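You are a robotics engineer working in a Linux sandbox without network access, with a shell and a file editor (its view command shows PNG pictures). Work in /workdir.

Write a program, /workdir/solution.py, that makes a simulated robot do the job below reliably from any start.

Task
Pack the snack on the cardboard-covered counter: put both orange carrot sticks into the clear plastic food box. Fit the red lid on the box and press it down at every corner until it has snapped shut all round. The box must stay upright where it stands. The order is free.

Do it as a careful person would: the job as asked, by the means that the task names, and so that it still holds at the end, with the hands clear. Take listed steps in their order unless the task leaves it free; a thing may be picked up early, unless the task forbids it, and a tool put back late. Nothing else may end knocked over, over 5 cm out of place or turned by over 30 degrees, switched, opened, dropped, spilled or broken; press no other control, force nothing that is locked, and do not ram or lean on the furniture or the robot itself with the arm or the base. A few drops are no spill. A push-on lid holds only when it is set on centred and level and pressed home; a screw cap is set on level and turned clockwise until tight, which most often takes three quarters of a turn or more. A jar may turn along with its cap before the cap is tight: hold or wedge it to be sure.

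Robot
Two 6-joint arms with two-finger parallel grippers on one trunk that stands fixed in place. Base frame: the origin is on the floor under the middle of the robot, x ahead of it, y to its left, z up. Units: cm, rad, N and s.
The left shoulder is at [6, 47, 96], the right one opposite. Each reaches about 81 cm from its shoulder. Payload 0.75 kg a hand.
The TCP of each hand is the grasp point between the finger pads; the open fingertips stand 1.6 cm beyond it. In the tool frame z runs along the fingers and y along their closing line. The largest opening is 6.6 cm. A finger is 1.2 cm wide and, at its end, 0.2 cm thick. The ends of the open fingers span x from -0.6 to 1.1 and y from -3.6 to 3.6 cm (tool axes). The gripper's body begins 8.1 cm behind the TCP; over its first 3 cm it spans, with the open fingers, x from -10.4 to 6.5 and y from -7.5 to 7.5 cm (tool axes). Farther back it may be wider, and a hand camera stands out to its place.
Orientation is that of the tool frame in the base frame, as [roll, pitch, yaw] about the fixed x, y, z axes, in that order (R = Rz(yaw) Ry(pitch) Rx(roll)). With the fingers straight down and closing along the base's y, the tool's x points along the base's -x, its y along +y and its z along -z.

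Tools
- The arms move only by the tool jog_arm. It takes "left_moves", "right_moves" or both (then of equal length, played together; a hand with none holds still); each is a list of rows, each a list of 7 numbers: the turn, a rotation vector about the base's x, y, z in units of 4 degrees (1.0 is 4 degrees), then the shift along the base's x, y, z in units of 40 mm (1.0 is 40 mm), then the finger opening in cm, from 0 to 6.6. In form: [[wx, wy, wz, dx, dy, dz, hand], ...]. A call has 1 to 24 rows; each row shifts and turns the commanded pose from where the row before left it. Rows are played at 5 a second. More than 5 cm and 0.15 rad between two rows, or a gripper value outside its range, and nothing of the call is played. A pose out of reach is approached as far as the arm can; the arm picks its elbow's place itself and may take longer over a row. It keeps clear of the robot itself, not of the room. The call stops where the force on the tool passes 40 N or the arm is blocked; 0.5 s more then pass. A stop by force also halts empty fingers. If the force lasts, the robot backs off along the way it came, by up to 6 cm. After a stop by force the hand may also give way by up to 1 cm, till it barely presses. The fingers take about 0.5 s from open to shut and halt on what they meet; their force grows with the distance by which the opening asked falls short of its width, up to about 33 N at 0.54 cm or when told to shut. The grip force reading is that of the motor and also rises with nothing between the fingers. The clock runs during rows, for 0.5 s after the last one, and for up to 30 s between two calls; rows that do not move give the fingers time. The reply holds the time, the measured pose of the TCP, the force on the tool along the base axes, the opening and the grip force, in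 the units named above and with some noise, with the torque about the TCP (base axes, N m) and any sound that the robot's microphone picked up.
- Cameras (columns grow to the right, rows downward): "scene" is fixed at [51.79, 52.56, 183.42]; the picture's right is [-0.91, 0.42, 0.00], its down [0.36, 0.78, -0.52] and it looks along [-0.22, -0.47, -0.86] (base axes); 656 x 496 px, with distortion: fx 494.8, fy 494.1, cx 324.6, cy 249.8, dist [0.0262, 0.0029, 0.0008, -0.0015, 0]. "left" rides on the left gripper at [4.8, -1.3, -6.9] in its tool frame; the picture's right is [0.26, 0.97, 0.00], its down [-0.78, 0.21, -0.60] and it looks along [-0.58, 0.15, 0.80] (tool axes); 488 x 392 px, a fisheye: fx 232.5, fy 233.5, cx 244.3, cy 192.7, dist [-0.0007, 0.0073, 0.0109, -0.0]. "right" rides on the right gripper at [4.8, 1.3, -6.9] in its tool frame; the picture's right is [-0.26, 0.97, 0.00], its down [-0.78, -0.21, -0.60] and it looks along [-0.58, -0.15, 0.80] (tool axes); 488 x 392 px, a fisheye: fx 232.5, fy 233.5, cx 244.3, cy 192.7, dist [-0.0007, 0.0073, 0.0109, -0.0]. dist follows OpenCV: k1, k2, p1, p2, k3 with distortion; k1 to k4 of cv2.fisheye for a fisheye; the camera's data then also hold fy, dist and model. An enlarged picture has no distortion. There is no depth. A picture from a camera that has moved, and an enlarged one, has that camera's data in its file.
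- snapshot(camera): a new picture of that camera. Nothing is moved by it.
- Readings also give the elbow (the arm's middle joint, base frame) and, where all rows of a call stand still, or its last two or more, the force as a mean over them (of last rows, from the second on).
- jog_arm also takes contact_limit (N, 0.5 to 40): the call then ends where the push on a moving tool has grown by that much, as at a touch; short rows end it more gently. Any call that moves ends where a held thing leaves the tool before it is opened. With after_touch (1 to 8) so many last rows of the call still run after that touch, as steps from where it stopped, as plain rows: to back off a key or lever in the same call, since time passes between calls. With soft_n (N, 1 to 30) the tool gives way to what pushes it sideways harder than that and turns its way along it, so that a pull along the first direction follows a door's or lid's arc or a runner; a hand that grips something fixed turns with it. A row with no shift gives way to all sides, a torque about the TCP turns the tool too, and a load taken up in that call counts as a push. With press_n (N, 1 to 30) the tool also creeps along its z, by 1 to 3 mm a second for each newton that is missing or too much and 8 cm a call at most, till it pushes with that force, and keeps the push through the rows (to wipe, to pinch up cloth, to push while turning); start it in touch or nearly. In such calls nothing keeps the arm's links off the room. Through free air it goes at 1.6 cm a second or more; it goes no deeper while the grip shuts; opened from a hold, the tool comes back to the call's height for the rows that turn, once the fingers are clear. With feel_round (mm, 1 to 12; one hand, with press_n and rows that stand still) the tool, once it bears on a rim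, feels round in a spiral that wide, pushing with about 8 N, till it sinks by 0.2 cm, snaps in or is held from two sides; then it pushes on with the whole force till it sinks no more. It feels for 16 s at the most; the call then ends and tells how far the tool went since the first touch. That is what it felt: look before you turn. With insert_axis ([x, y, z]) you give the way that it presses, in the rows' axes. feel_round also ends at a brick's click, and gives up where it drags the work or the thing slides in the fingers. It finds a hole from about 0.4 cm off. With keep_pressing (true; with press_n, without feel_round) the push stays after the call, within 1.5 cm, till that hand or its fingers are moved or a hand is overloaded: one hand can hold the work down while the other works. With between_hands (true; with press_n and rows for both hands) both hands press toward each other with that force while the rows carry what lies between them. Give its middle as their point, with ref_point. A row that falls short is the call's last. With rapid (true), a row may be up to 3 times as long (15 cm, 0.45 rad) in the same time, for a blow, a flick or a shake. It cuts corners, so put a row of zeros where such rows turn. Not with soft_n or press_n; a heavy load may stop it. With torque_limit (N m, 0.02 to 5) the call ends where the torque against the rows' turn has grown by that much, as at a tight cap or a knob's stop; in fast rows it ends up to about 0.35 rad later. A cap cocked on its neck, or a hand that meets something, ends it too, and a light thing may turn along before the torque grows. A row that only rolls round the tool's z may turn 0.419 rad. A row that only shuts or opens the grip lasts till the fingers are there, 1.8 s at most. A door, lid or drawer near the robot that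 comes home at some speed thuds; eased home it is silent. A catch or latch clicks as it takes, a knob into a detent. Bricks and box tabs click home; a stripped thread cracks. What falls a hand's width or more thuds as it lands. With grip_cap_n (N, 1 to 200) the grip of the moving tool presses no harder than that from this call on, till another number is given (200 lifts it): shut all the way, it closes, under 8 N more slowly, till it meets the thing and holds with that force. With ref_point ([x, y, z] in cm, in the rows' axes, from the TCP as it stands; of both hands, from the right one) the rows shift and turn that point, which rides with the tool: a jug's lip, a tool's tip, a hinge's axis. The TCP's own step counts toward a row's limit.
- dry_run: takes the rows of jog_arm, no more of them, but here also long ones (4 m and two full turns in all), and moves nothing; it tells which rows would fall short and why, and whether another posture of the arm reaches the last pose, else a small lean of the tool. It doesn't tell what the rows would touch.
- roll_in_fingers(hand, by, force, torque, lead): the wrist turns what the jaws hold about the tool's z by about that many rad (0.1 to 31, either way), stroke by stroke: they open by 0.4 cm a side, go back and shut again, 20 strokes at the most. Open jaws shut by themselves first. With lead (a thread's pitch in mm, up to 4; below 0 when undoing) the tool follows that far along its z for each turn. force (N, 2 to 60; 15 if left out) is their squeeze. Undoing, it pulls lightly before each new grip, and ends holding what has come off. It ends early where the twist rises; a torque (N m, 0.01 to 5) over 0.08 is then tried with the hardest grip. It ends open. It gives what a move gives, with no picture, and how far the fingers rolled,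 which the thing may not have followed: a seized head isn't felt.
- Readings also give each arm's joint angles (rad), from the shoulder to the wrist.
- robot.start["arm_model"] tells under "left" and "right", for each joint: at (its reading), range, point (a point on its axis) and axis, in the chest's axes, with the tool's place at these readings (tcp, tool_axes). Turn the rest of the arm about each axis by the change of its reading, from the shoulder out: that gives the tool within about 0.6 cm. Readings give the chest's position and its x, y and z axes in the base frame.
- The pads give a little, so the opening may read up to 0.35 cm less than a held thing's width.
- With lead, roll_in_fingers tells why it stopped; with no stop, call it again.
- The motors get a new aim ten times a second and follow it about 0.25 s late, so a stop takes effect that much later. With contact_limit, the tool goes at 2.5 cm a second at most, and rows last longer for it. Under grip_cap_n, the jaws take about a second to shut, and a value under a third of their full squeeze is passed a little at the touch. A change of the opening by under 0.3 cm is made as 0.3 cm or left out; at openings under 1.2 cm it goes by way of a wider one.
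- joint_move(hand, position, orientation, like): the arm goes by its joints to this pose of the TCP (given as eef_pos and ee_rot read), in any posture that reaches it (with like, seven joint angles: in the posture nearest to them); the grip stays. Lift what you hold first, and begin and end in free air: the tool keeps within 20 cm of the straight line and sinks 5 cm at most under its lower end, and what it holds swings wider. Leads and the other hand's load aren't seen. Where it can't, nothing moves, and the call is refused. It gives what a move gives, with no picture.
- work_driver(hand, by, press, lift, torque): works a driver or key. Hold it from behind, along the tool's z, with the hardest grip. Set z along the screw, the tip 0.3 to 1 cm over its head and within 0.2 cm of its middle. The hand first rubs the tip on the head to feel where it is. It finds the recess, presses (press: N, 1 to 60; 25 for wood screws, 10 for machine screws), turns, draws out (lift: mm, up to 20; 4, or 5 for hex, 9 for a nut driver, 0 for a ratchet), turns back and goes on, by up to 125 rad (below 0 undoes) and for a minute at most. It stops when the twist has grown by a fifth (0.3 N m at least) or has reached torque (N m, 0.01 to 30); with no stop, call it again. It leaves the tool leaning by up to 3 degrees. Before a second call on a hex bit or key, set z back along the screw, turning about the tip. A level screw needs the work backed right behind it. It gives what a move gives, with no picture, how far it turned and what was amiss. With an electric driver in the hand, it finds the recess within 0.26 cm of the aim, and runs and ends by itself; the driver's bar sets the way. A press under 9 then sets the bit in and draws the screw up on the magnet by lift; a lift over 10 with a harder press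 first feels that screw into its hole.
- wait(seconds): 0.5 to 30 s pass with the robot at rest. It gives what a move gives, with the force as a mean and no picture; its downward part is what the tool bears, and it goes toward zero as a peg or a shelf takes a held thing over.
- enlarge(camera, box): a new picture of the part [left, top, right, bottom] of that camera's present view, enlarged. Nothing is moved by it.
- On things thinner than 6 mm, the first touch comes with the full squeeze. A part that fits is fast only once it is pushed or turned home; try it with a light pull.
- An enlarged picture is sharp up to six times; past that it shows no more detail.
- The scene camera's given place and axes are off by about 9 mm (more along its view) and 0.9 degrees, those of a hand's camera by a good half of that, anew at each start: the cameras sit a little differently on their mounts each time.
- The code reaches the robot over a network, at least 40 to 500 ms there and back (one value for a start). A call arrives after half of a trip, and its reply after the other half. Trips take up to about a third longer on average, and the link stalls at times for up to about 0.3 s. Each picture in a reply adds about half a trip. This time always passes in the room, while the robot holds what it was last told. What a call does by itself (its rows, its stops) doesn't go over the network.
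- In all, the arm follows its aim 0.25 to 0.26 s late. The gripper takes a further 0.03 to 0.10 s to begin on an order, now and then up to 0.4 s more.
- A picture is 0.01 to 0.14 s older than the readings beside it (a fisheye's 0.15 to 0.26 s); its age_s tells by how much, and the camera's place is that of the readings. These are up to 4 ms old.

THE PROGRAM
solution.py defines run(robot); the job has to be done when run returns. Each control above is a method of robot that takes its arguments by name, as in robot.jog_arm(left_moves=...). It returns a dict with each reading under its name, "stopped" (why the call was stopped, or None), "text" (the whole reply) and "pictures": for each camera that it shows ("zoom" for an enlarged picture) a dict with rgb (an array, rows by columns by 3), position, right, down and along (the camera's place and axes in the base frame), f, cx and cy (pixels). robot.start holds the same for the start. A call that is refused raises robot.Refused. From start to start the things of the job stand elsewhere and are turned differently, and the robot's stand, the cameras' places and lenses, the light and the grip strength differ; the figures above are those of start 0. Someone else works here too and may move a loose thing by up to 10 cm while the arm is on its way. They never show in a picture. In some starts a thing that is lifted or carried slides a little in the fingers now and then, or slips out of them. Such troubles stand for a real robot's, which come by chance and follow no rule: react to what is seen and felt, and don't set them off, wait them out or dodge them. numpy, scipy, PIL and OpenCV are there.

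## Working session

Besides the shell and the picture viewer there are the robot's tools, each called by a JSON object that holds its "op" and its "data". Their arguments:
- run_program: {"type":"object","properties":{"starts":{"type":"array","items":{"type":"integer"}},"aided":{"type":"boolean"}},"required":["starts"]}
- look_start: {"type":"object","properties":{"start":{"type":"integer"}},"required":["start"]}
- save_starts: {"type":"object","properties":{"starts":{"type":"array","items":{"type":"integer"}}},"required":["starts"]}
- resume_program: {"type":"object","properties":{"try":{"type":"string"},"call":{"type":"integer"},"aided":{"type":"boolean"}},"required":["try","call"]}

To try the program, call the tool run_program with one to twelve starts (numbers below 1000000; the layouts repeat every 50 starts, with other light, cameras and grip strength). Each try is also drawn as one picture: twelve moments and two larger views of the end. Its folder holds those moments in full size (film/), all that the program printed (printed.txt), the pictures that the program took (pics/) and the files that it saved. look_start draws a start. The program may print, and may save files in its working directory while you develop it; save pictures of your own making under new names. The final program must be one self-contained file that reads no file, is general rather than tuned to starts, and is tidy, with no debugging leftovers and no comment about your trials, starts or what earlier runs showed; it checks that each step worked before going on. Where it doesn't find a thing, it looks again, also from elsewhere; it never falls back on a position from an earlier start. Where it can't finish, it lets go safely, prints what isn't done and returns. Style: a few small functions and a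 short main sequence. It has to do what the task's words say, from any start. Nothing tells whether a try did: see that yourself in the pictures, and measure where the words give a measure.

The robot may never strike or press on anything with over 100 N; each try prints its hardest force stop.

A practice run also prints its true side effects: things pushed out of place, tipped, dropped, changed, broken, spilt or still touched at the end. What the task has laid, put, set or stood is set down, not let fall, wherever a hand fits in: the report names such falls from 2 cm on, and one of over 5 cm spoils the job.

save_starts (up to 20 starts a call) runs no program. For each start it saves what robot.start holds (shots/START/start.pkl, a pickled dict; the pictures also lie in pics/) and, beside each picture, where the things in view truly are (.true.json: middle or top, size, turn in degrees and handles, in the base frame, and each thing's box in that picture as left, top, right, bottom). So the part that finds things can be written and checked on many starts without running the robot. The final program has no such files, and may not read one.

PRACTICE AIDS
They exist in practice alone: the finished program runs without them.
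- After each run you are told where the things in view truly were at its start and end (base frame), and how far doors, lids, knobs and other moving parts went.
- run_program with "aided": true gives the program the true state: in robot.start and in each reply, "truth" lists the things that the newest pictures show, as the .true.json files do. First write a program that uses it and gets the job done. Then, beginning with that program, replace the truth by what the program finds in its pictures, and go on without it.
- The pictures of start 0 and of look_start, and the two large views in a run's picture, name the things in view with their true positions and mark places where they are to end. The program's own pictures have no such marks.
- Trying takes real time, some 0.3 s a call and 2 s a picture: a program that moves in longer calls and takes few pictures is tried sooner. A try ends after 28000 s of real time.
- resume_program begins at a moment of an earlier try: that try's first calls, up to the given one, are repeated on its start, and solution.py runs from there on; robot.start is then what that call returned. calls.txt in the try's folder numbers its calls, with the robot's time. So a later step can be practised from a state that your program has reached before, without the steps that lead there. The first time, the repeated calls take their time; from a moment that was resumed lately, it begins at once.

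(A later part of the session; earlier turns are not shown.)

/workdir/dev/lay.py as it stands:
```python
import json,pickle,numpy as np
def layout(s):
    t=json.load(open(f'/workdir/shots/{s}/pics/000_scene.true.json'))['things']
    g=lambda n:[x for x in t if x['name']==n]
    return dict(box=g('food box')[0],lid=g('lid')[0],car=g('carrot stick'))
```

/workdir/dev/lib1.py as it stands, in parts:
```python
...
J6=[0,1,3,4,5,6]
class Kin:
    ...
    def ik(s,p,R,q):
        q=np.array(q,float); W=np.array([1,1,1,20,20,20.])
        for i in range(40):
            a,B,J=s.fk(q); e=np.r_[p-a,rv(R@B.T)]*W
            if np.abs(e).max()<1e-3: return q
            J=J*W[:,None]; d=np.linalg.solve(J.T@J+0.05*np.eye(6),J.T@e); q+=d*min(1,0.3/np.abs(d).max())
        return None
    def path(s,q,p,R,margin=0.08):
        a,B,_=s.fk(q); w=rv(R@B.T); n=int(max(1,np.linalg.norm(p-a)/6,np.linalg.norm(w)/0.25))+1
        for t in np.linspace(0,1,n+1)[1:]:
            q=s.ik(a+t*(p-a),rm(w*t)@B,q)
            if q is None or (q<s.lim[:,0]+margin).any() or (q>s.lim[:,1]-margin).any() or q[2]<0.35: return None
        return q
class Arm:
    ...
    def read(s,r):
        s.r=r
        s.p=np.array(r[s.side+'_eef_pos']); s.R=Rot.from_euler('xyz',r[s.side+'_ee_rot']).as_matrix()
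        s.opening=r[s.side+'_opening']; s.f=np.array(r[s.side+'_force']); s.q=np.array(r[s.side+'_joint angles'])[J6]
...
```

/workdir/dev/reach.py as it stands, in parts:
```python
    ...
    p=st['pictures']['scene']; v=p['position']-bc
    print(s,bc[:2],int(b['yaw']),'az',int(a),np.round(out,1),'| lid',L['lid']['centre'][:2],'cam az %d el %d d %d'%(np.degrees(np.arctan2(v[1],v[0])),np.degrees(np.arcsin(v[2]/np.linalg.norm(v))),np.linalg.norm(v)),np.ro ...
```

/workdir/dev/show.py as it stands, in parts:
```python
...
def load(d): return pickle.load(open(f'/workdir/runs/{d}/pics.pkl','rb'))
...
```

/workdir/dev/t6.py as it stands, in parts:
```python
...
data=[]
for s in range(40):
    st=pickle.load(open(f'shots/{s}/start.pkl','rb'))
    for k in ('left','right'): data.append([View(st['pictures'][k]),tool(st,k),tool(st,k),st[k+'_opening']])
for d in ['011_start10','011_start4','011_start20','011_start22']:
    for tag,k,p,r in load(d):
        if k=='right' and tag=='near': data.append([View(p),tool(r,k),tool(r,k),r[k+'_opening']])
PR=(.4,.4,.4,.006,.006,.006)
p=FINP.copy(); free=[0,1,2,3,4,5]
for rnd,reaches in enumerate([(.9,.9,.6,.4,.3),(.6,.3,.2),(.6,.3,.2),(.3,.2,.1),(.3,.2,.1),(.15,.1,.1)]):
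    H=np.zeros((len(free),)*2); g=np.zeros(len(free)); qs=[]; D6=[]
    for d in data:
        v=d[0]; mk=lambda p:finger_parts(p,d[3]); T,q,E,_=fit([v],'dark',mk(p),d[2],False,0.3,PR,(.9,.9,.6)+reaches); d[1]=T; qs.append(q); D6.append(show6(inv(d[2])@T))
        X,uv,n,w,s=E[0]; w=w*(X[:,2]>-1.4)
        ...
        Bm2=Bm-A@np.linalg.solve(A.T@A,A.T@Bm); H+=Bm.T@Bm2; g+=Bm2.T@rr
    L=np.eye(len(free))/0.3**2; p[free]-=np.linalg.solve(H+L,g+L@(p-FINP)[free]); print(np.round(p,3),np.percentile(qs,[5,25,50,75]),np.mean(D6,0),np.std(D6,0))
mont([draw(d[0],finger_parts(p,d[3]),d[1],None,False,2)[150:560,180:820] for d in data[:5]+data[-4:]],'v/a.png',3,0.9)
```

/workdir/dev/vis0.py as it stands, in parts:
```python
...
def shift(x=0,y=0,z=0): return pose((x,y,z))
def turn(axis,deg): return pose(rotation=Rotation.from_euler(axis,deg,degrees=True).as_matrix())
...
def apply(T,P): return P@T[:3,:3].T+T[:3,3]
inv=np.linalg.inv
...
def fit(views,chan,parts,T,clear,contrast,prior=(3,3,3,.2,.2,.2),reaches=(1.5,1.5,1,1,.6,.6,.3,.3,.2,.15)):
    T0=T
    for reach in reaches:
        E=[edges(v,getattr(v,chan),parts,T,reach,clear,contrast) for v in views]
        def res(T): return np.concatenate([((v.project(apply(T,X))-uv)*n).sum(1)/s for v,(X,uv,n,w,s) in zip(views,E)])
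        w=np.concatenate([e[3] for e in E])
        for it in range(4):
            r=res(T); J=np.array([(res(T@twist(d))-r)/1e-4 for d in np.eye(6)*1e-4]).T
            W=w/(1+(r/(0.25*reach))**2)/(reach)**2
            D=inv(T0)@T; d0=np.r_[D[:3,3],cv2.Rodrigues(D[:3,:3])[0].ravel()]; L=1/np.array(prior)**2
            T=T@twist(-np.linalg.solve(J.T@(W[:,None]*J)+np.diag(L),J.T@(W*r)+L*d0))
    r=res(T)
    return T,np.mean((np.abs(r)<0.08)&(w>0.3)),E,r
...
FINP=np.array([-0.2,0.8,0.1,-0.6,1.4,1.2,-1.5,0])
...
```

View /workdir/v/a.png

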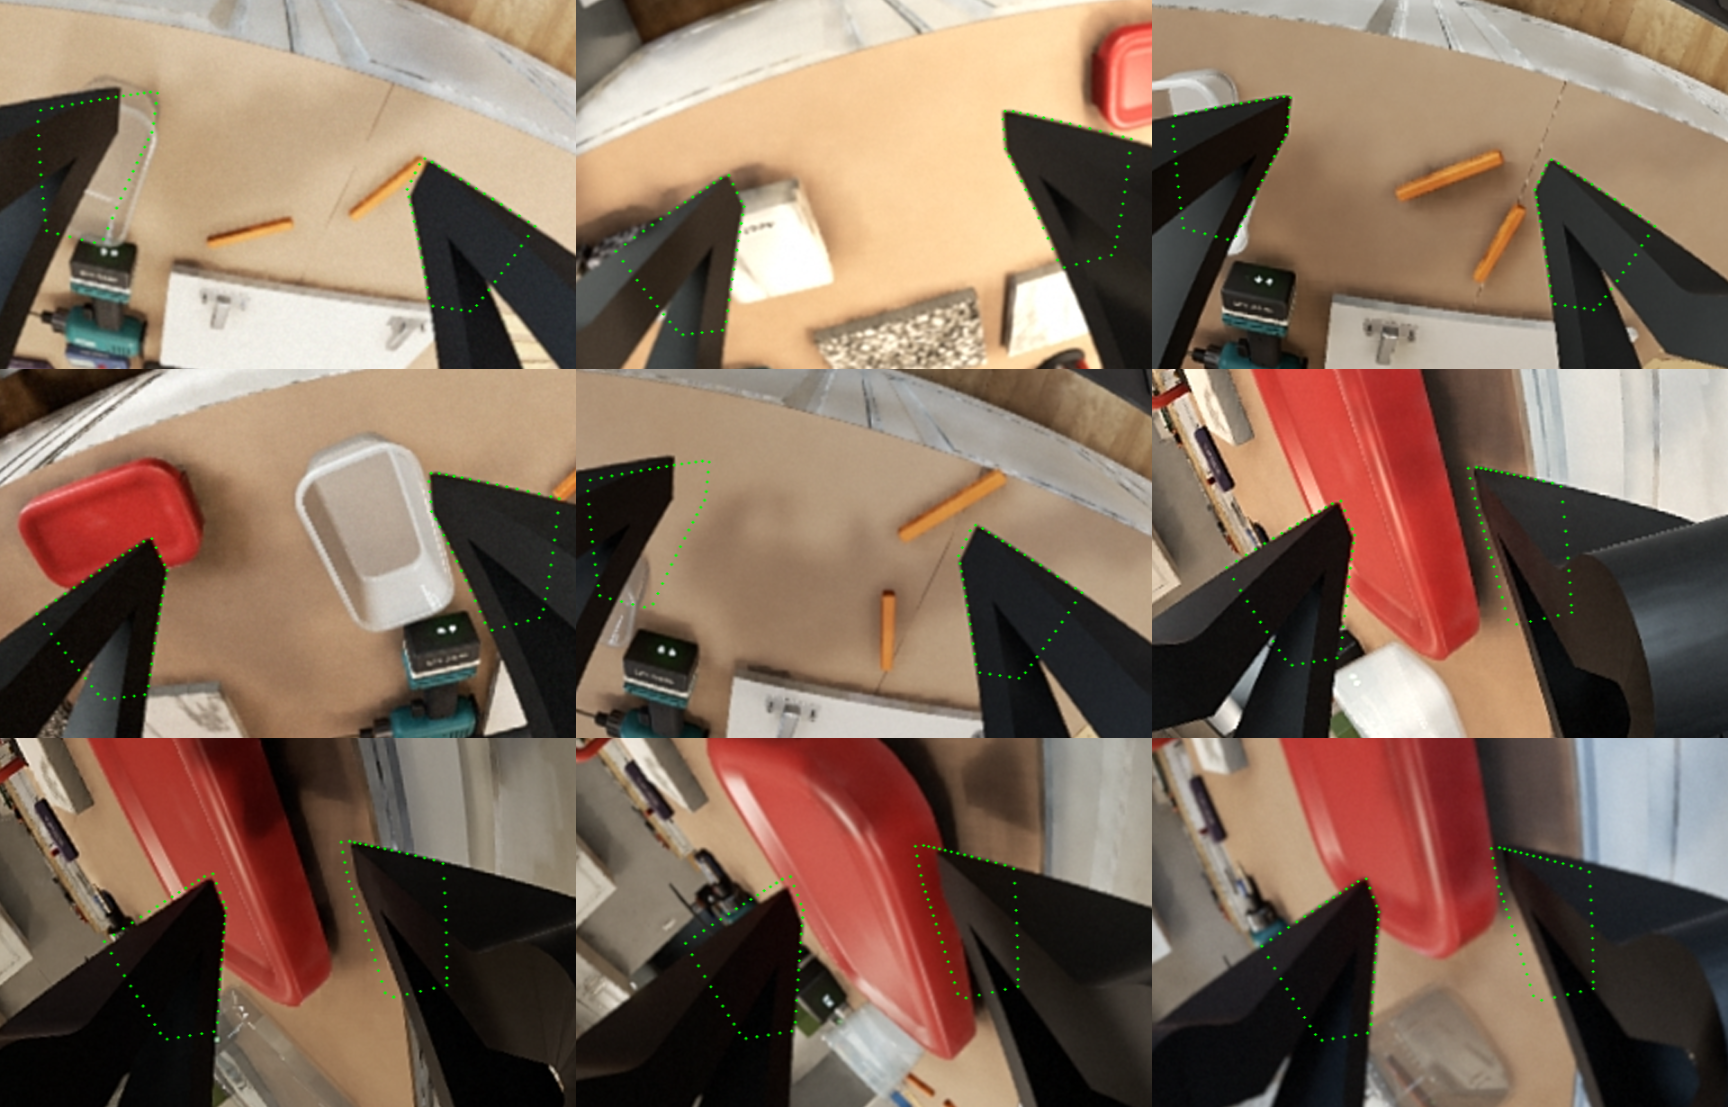

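```bash
cd /workdir && python3 - <<'E'
s=open('dev/vis0.py').read()
s=s.replace("W=w/(1+(r/(0.25*reach))**2)/(reach)**2","W=w/(1+(r/(reach*0.7**(it+1)))**2)/0.15**2")
open('dev/vis0.py','w').write(s)
s=open('dev/t6.py').read()
s=s.replace("free=[0,1,2,3,4,5]","p[:]=FINP[:]=[.05,1,.05,-.75,1.68,1.1,-1.5,0]; free=[0,1,3,4,5,7]").replace("(.9,.9,.6)+reaches","(1.2,1.2,.9,.6)+reaches").replace("PR=(.4,.4,.4,.006,.006,.006)","PR=(.35,.35,.35,.006,.006,.006)")
s=s.replace("np.percentile(qs,[5,25,50,75])","np.percentile(qs,[0,5,25,50,75])").replace("for d in data[:5]+data[-4:]","for d in [data[i] for i in np.argsort(qs)[:6]]")
open('dev/t6.py','w').write(s)
E
python3 dev/t6.py
```

```text
[-0.02  0.98  0.05 -0.59  1.68  1.11 -1.5  -0.02] [0.46 0.54 0.6  0.66 0.68] [-0.01 -0.04 -0.01  0.01 -0.03 -0.  ] [0.39 0.38 0.5  0.05 0.01 0.07]
[-0.04  0.97  0.05 -0.6   1.68  1.08 -1.5  -0.02] [0.41 0.51 0.62 0.67 0.69] [-0.   -0.04 -0.02  0.01  0.   -0.  ] [0.38 0.38 0.48 0.05 0.01 0.06]
[-0.03  0.97  0.05 -0.6   1.68  1.09 -1.5  -0.02] [0.36 0.53 0.62 0.68 0.69] [ 0.   -0.04 -0.01  0.01 -0.    0.  ] [0.38 0.38 0.47 0.05 0.01 0.06]
[-0.04  0.96  0.05 -0.62  1.67  1.09 -1.5  -0.01] [0.15 0.32 0.57 0.65 0.69] [ 0.   -0.05 -0.02  0.    0.   -0.  ] [0.36 0.37 0.31 0.03 0.01 0.05]
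[-0.04  0.96  0.05 -0.62  1.67  1.08 -1.5  -0.  ] [0.27 0.32 0.56 0.66 0.69] [ 0.01 -0.04 -0.01  0.    0.   -0.  ] [0.36 0.36 0.3  0.03 0.01 0.05]
[-0.04  0.96  0.05 -0.62  1.67  1.08 -1.5   0.  ] [0.25 0.31 0.51 0.64 0.69] [ 0.01 -0.05 -0.01  0.    0.    0.  ] [0.34 0.35 0.24 0.03 0.01 0.05]
```

View /workdir/v/a.png

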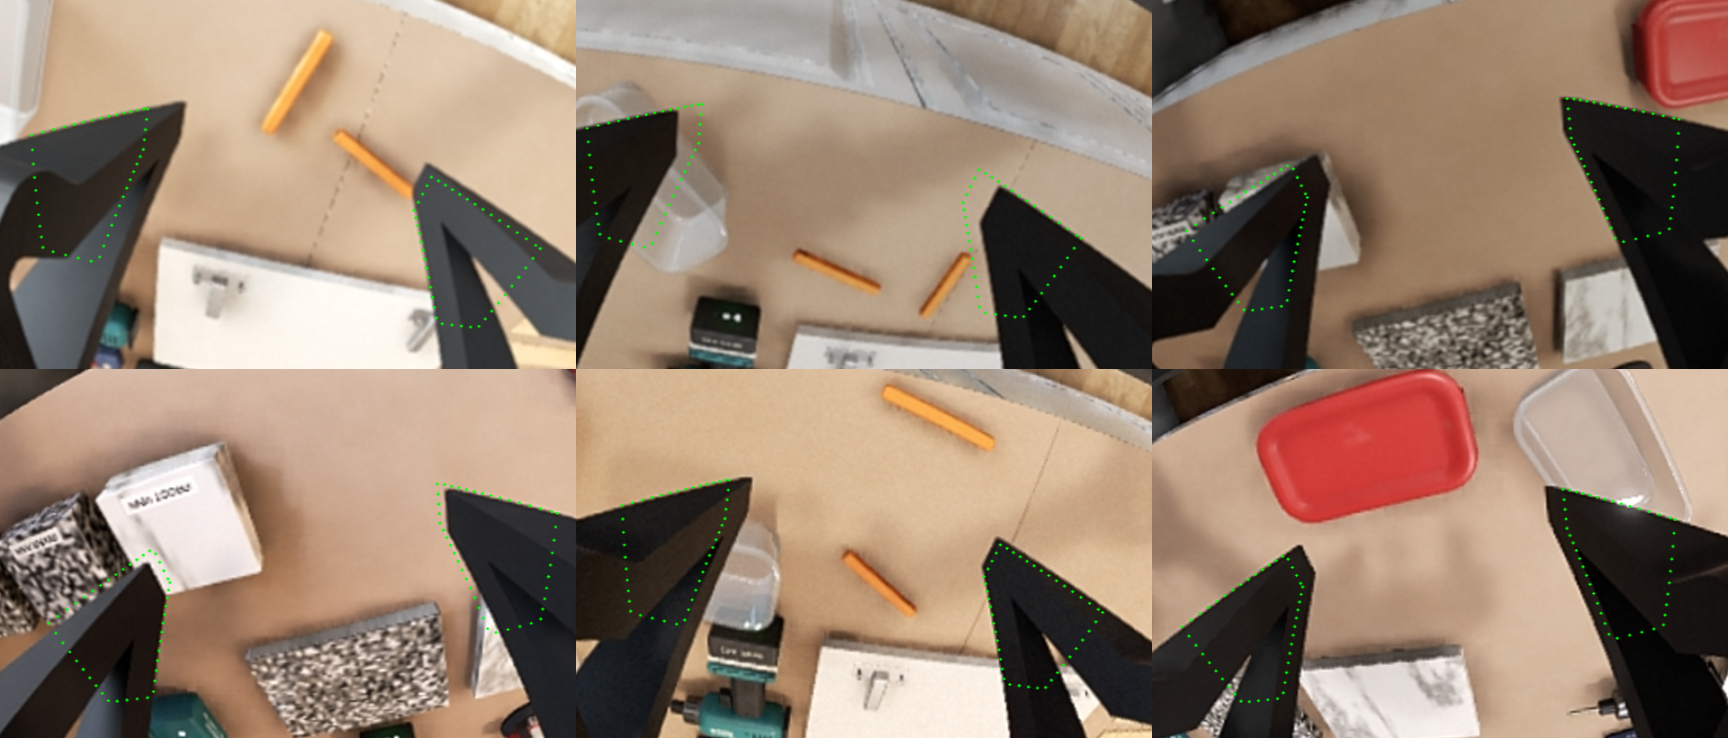

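```bash
cd /workdir && python3 - <<'E'
s=open('dev/vis0.py').read()
s=s.replace("W=w/(1+(r/(reach*0.7**(it+1)))**2)/0.15**2","W=w/(1+(r/max(0.05,reach*0.7**(it+1)))**2)/0.07**2")
open('dev/vis0.py','w').write(s)
s=open('dev/t6.py').read()
s=s.replace("PR=(.35,.35,.35,.006,.006,.006)","PR=(.5,.5,.7,.006,.006,.006)").replace("[.05,1,.05,-.75,1.68,1.1,-1.5,0]","[-.04,.96,.05,-.6,1.68,1.08,-1.5,0]").replace("(.6,.3,.2),(.6,.3,.2),(.3,.2,.1),","(.4,.3,.2),")
open('dev/t6.py','w').write(s)
E
python3 dev/t6.py
```

```text
[-0.    1.    0.05 -0.56  1.72  1.06 -1.5  -0.02] [0.47 0.59 0.66 0.69 0.69] [-0.01 -0.04  0.05  0.02  0.   -0.  ] [0.41 0.39 0.6  0.19 0.07 0.17]
[-0.01  1.    0.05 -0.57  1.72  1.08 -1.5  -0.02] [0.48 0.58 0.66 0.69 0.7 ] [-0.02 -0.04 -0.02  0.02  0.   -0.01] [0.41 0.39 0.6  0.18 0.06 0.16]
[-0.02  0.98  0.05 -0.6   1.68  1.14 -1.5  -0.02] [0.47 0.58 0.66 0.69 0.7 ] [-0.02 -0.04 -0.02  0.02  0.01 -0.01] [0.41 0.39 0.6  0.17 0.06 0.16]
[-0.03  0.97  0.05 -0.61  1.66  1.16 -1.5  -0.02] [0.43 0.59 0.65 0.68 0.69] [-0.01 -0.04 -0.01  0.02  0.   -0.01] [0.41 0.39 0.6  0.17 0.05 0.16]
```

View /workdir/v/a.png

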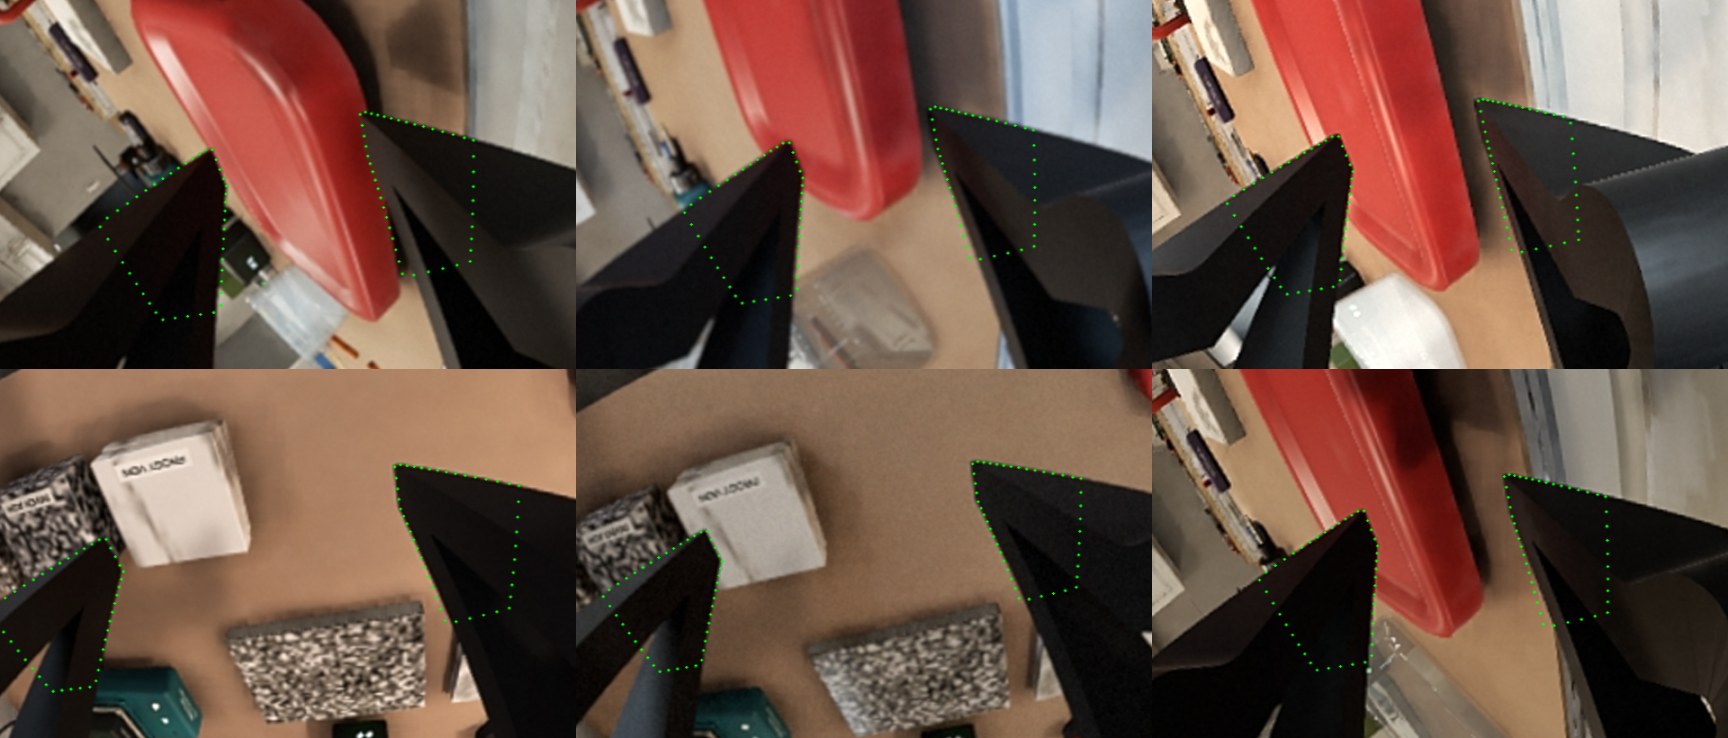

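```bash
cd /workdir && sed -i 's/^FINP=.*/FINP=np.array([-0.02,0.98,0.05,-0.6,1.68,1.12,-1.5,-0.02])/' dev/vis0.py && cat > dev/t7.py <<'E'
import sys; sys.path.insert(0,'dev')
from lib1 import *
import matplotlib; matplotlib.use('Agg'); import matplotlib.pyplot as plt
fig,ax=plt.subplots(3,6,figsize=(18,8))
for row,(d,s) in enumerate((('011_start10',10),('011_start4',4),('011_start22',22))):
    st=pickle.load(open(f'shots/{s}/start.pkl','rb')); K=Kin(st,'right'); L=[l for l in pickle.load(open(f'runs/{d}/log.pkl','rb')) if l[0]=='right']
    Q=[];A=[]
    for _,cp,cR,r in L:
        q=np.array(r['right_joint angles'])[J6]; qq=K.ik(np.array(r['right_eef_pos']),Rot.from_euler('xyz',r['right_ee_rot']).as_matrix(),q); a=K.ik(cp,cR,q)
        if a is None or qq is None: continue
        Q.append(qq);A.append(a)
    Q=np.array(Q);A=np.array(A); print(np.abs(qq-q).max())
    for j in range(6): ax[row,j].plot(np.clip(np.diff(Q[:,j])*1000,-30,30),(A-Q)[1:,j]*1000,'.'); ax[row,j].grid()
plt.tight_layout(); plt.savefig('v/a.png',dpi=90)
E
python3 dev/t7.py
```

```text
Traceback (most recent call last):
  File "/workdir/dev/t7.py", line 3, in <module>
    import matplotlib; matplotlib.use('Agg'); import matplotlib.pyplot as plt
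    ^^^^^^^^^^^^^^^^^
ModuleNotFoundError: No module named 'matplotlib'
```

View /workdir/v/a.png

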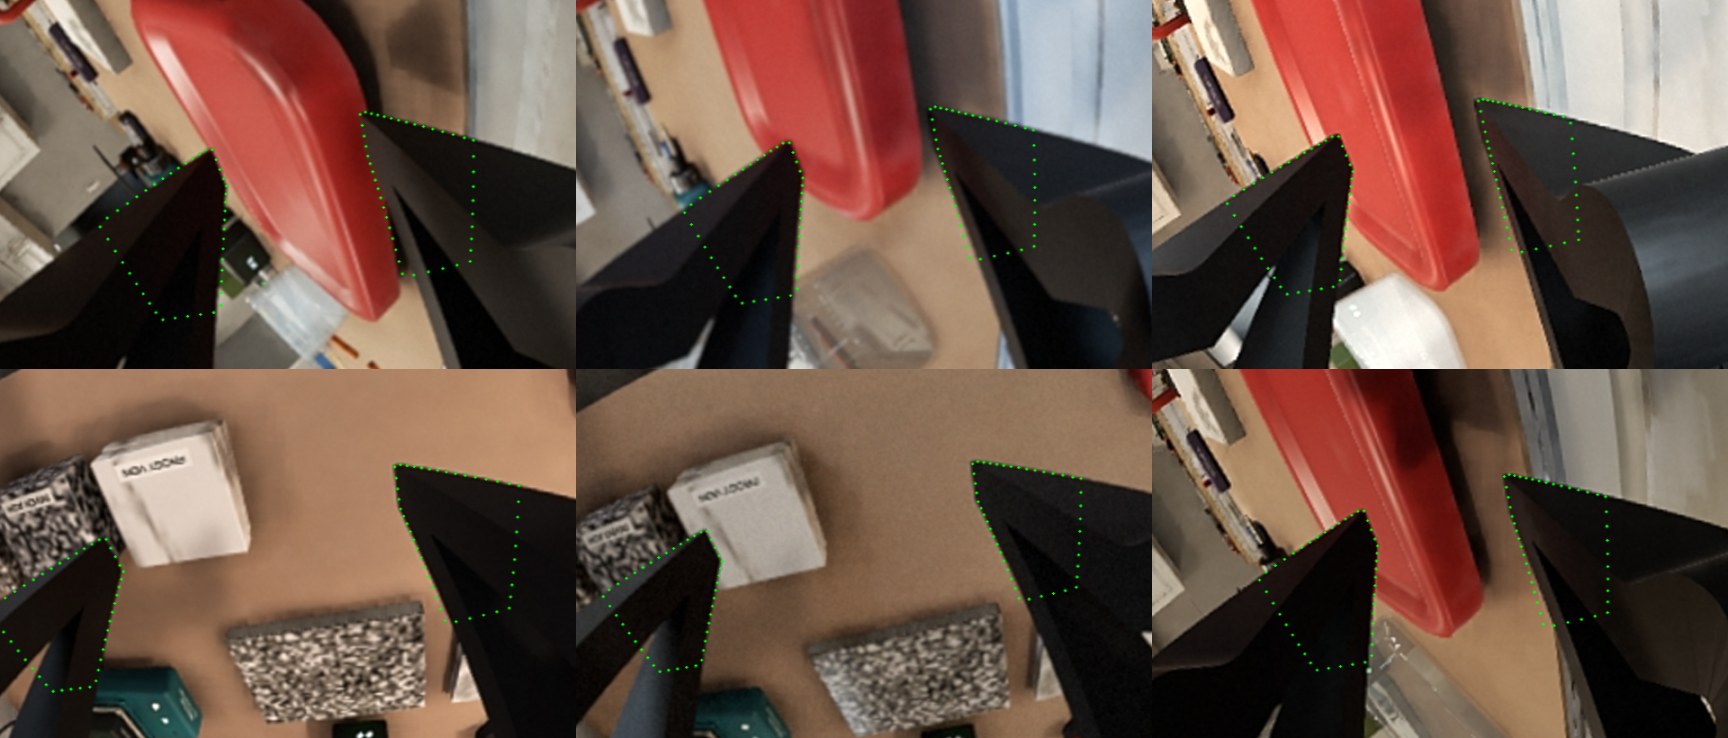

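```bash
cd /workdir && cat > dev/t7.py <<'E'
import sys; sys.path.insert(0,'dev')
from lib1 import *
np.set_printoptions(precision=1)
for row,(d,s) in enumerate((('011_start10',10),('011_start4',4),('011_start22',22))):
    st=pickle.load(open(f'shots/{s}/start.pkl','rb')); K=Kin(st,'right'); L=[l for l in pickle.load(open(f'runs/{d}/log.pkl','rb')) if l[0]=='right']
    Q=[];A=[]
    for _,cp,cR,r in L:
        q=np.array(r['right_joint angles'])[J6]; qq=K.ik(np.array(r['right_eef_pos']),Rot.from_euler('xyz',r['right_ee_rot']).as_matrix(),q); a=K.ik(cp,cR,q)
        if a is None or qq is None: continue
        Q.append(qq);A.append(a)
    Q=np.array(Q);A=np.array(A); print(d,(qq-q)*1000)
    D=np.diff(Q,axis=0)*1000; Lg=(A-Q)[1:]*1000
    for j in range(6):
        f=lambda m:np.percentile(Lg[m,j],[10,50,90]) if m.sum()>1 else ''
        print(j,'fwd',f(D[:,j]>2),'back',f(D[:,j]<-2),'still',f(abs(D[:,j])<.5))
    if row==0:
        for a,b in list(zip(D,Lg))[:24]: print(a,b)
E
python3 dev/t7.py
```

```text
011_start10 [ 0.8 -0.2 -0.3 -0.2 -0.1 -1.1]
0 fwd [ 4.7  7.3 10.1] back [-1.1  1.2  5.2] still [-0.9  3.   8.9]
1 fwd [17.7 22.5 49.5] back [-27.1 -21.5   7.9] still [-33.5  13.2  22.3]
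2 fwd [ 1.7  6.7 18. ] back [-11.   -3.2  16.1] still [-5.3  1.3 12.1]
3 fwd [-37.3 -30.5 -25.9] back [-52.1 -39.  -27.5] still [-39.4 -38.9 -34.9]
4 fwd [-19.6  -2.5   2.2] back [-15.9  -5.6   1.5] still [-24.2  -7.8   3.1]
5 fwd [36.  43.6 75.7] back [12.9 32.3 38.9] still [22.9 38.1 43.4]
[  6.8  -3.8  29.4 -30.1 -20.8  20.9] [  3.   18.9  22.  -30.  -21.1  50. ]
[-442.6  177.1  159.9 -204.  -525.8   79.5] [  2.8  49.4   8.2 -54.5  -5.6  71.4]
[ -6.1  52.1   5.2 -51.8 -10.8  57.4] [ 11.3  49.    8.8 -56.7   3.1  85.7]
[-77.1  67.7   3.6 -91.7 -82.5  55.2] [  5.8  52.7   3.4 -61.1   7.9  92.7]
[-1.5  2.4 -0.1 -8.  -0.9 15.4] [  9.   49.7   4.  -53.5  11.8  91.8]
[-0.4  0.7 -0.3  3.   0.4  2. ] [  9.4  49.    4.3 -56.5  11.4  89.8]
[  -2.4 -199.9 -219.4  295.4  200.2 -497.7] [ 11.9   7.1   5.7 -45.8  -2.5  68.3]
[  70.5  724.1 -879.8  224.2  129.  -166.3] [  9.3  20.6 -13.9 -28.6  -5.2  26.8]
[-17.5  44.6 -73.8  66.8  14.5 -64.9] [  2.5  17.6 -11.9 -28.2  -3.4  29.6]
[  17.8   -0.    64.1 -128.6  -42.1  121.4] [ 10.1  17.3   5.9 -41.5  -6.4  47.6]
[  7.    1.4  37.5 -13.6 -22.6  21.4] [  6.8   2.1   5.7 -35.4  -9.3  35.9]
[  0.3   1.   38.8 -19.3 -35.6  37.9] [  4.8  13.2   1.3 -33.9  -5.2  36.4]
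[0. 0. 0. 0. 0. 0.] [  4.8  13.2   1.3 -33.9  -5.2  36.4]
[ 54.  -24.2   2.4  14.7  77.7  -5.6] [ 10.1 -21.   -6.8 -27.6   2.3  29.5]
[  20.6   -1.2   81.5 -122.9  -46.2  134.3] [  7.2  -2.7   2.9 -39.   -2.   40.3]
[  4.3  -0.4   2.4 -37.5  -2.6  38.9] [  9.9  -4.2   2.7 -40.8  -0.1  41.7]
[-33.9  10.9   0.8 -19.6 -49.    3.9] [  1.8  22.7  -2.8 -40.2  -1.8  46.9]
[-6.1 23.2  0.2 -1.8 -4.1  7.7] [  2.9  24.7  -9.7 -37.8   1.7  42.8]
[-0.5  0.1 -1.2 -2.  -1.2 -1.4] [  3.4  24.6  -8.5 -35.8   2.9  44.2]
[  -0.9   -6.1  -90.9   61.3   75.6 -133. ] [  4.3 -22.9  -8.5 -36.1   4.1  40.5]
[ -36.3   -3.5  -69.8  199.6   32.1 -166. ] [  0.5 -25.4  -5.9 -25.9  -1.5  32.3]
[  7.7   0.4 -22.  -66.   21.5  36.4] [  8.3 -14.2  -2.  -36.1  -4.6  43.4]
[  0.8  -0.6 -10.2  31.3   2.3  -2.5] [  3.4   1.   -1.8 -31.1  -8.3  32.3]
[ -1.4   0.6  -0.2  -1.3 -12.9   8.1] [  1.3  10.6  14.8 -37.5 -16.1  42.4]
011_start4 [ 0.6 -0.1 -0.2 -1.1 -0.8  1.2]
0 fwd [-3.6 -0.4  2.7] back [-4.1 -2.1  0. ] still [-0.6 -0.3  1.2]
1 fwd [-2.9 10.  21.7] back [-39.4 -31.  -12.6] still 
2 fwd [-3.   5.5 11.7] back [-17.   -9.3  -2. ] still 
3 fwd [-17.7  -6.    1.3] back [-12.7  -9.4   3.9] still 
4 fwd [-14.7 -12.8   5.8] back [-31.9 -13.2   9.6] still 
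5 fwd [-5.9 12.  20.2] back [-1.5  7.9 23.2] still 
011_start22 [ -0.4  10.9 -22.6   4.5   4.8  10.9]
0 fwd [ 26.5  90.8 146.2] back [ 2.8  6.1 20.6] still [ 69.5 109.3 149.2]
1 fwd [-444.7   35.3  176. ] back [-203.9   -1.8    2. ] still 
2 fwd [ -4.   10.  257.6] back [-254.7  192.2  678.7] still 
3 fwd [-414.3  -47.5  -10.8] back [-395.8  -57.9  -42.8] still 
4 fwd [-522.6  -35.3  191.4] back [-244.1   -7.8    5.3] still 
5 fwd [-724.4   52.4   74.6] back [-486.9 -243.8  -29.4] still 
```

```bash
cd /workdir && ls runs/011_start10 runs/011_start10/pics && cat runs/011_start10/pics/*left*.json | head -c 900; echo; head -12 runs/011_start10/calls.txt | cut -c1-200; df -h . | tail -1; python3 - <<'E'
import sys; sys.path.insert(0,'dev')
from lay import *
from vis0 import *
import pickle
def sd(P,b):
    Q=np.abs(apply(inv(shift(*b['centre'][:2],0)@turn('z',b['yaw'])),P)[:,:2])-[5.6,2]
    return np.linalg.norm(np.maximum(Q,0),axis=1)-2.5
out=[]
for s in range(40):
    L=layout(s); S=[apply(shift(*c['centre'][:2],0)@turn('z',c['yaw']),np.c_[np.linspace(-5,5,21),np.zeros((21,2))]) for c in L['car']]
    out.append([*[np.hypot(c['centre'][0]-6,c['centre'][1]-47) for c in L['car']],min(sd(P,L['box']).min() for P in S),np.linalg.norm(S[0][:,None]-S[1],axis=2).min()])
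out=np.array(out); print(np.sort(out[:,:2].ravel())[-12:],np.sort(out[:,:2].ravel())[:4],np.sort(out[:,2])[:8],np.sort(out[:,3])[:8])
st=pickle.load(open('shots/0/start.pkl','rb')); print([k for k in st]); print(st['pictures']['scene']['dist'])
E
```

```text
runs/011_start10:
calls.txt
film
film.png
log.pkl
out.txt
pics
pics.pkl
printed.txt
solution.py

runs/011_start10/pics:
000_left.json
000_left.png
000_right.json
000_right.png
000_scene.json
000_scene.png
004_zoom.json
004_zoom.png
008_zoom.json
008_zoom.png
014_right.json
014_right.png
015_left.json
015_left.png
016_zoom.json
016_zoom.png
017_zoom.json
017_zoom.png
021_right.json
021_right.png
032_zoom.json
032_zoom.png
033_zoom.json
033_zoom.png
034_right.json
034_right.png
040_zoom.json
040_zoom.png
053_zoom.json
053_zoom.png
054_zoom.json
054_zoom.png
109_zoom.json
109_zoom.png
{"position": [22.39, 9.14, 123.07], "right": [-0.2551, 0.9668, 0.0109], "down": [0.7784, 0.1987, 0.5955], "along": [0.5735, 0.1603, -0.8033], "f": 232.5, "cx": 244.3, "cy": 192.7, "fy": 233.5, "dist": [-0.0007, 0.0073, 0.0109, -0.0], "model": "fisheye", "age_s": 0.178}{"position": [37.67, 19.16, 117.35], "right": [0.9467, 0.2848, -0.1506], "down": [0.2289, -0.266, 0.9364], "along": [0.2267, -0.921, -0.317], "f": 232.5, "cx": 244.3, "cy": 192.7, "fy": 233.5, "dist": [-0.0007, 0.0073, 0.0109, -0.0], "model": "fisheye", "age_s": 0.196}
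1 4.0 s jog_arm
2 5.1 s jog_arm
3 5.3 s enlarge
4 9.3 s jog_arm
5 10.5 s jog_arm
6 10.8 s enlarge
7 13.8 s jog_arm
8 15.0 s jog_arm
9 18.8 s jog_arm
10 19.9 s jog_arm
11 20.2 s snapshot
12 20.6 s snapshot
/dev/vda        252G  1.7G   80G   3% /
[50.93 52.35 52.45 52.78 53.34 54.36 54.91 55.09 55.5  57.21 57.88 58.22] [26.26 26.96 27.59 28.62] [2.76 3.12 3.66 4.18 4.36 4.67 5.1  5.59] [2.4  2.66 3.11 3.36 3.64 3.94 4.23 4.75]
['stopped', 'text', 't', 'left_eef_pos', 'left_ee_rot', 'left_force', 'left_torque', 'left_opening', 'left_finger_force', 'left_joint angles', 'left_elbow', 'right_eef_pos', 'right_ee_rot', 'right_force', 'right_torque', 'right_opening', 'right_finger_force', 'right_joint angles', 'right_elbow', 'chest position', 'chest axes', 'pictures', 'arm_model']
[ 0.03  0.    0.   -0.    0.  ]
```

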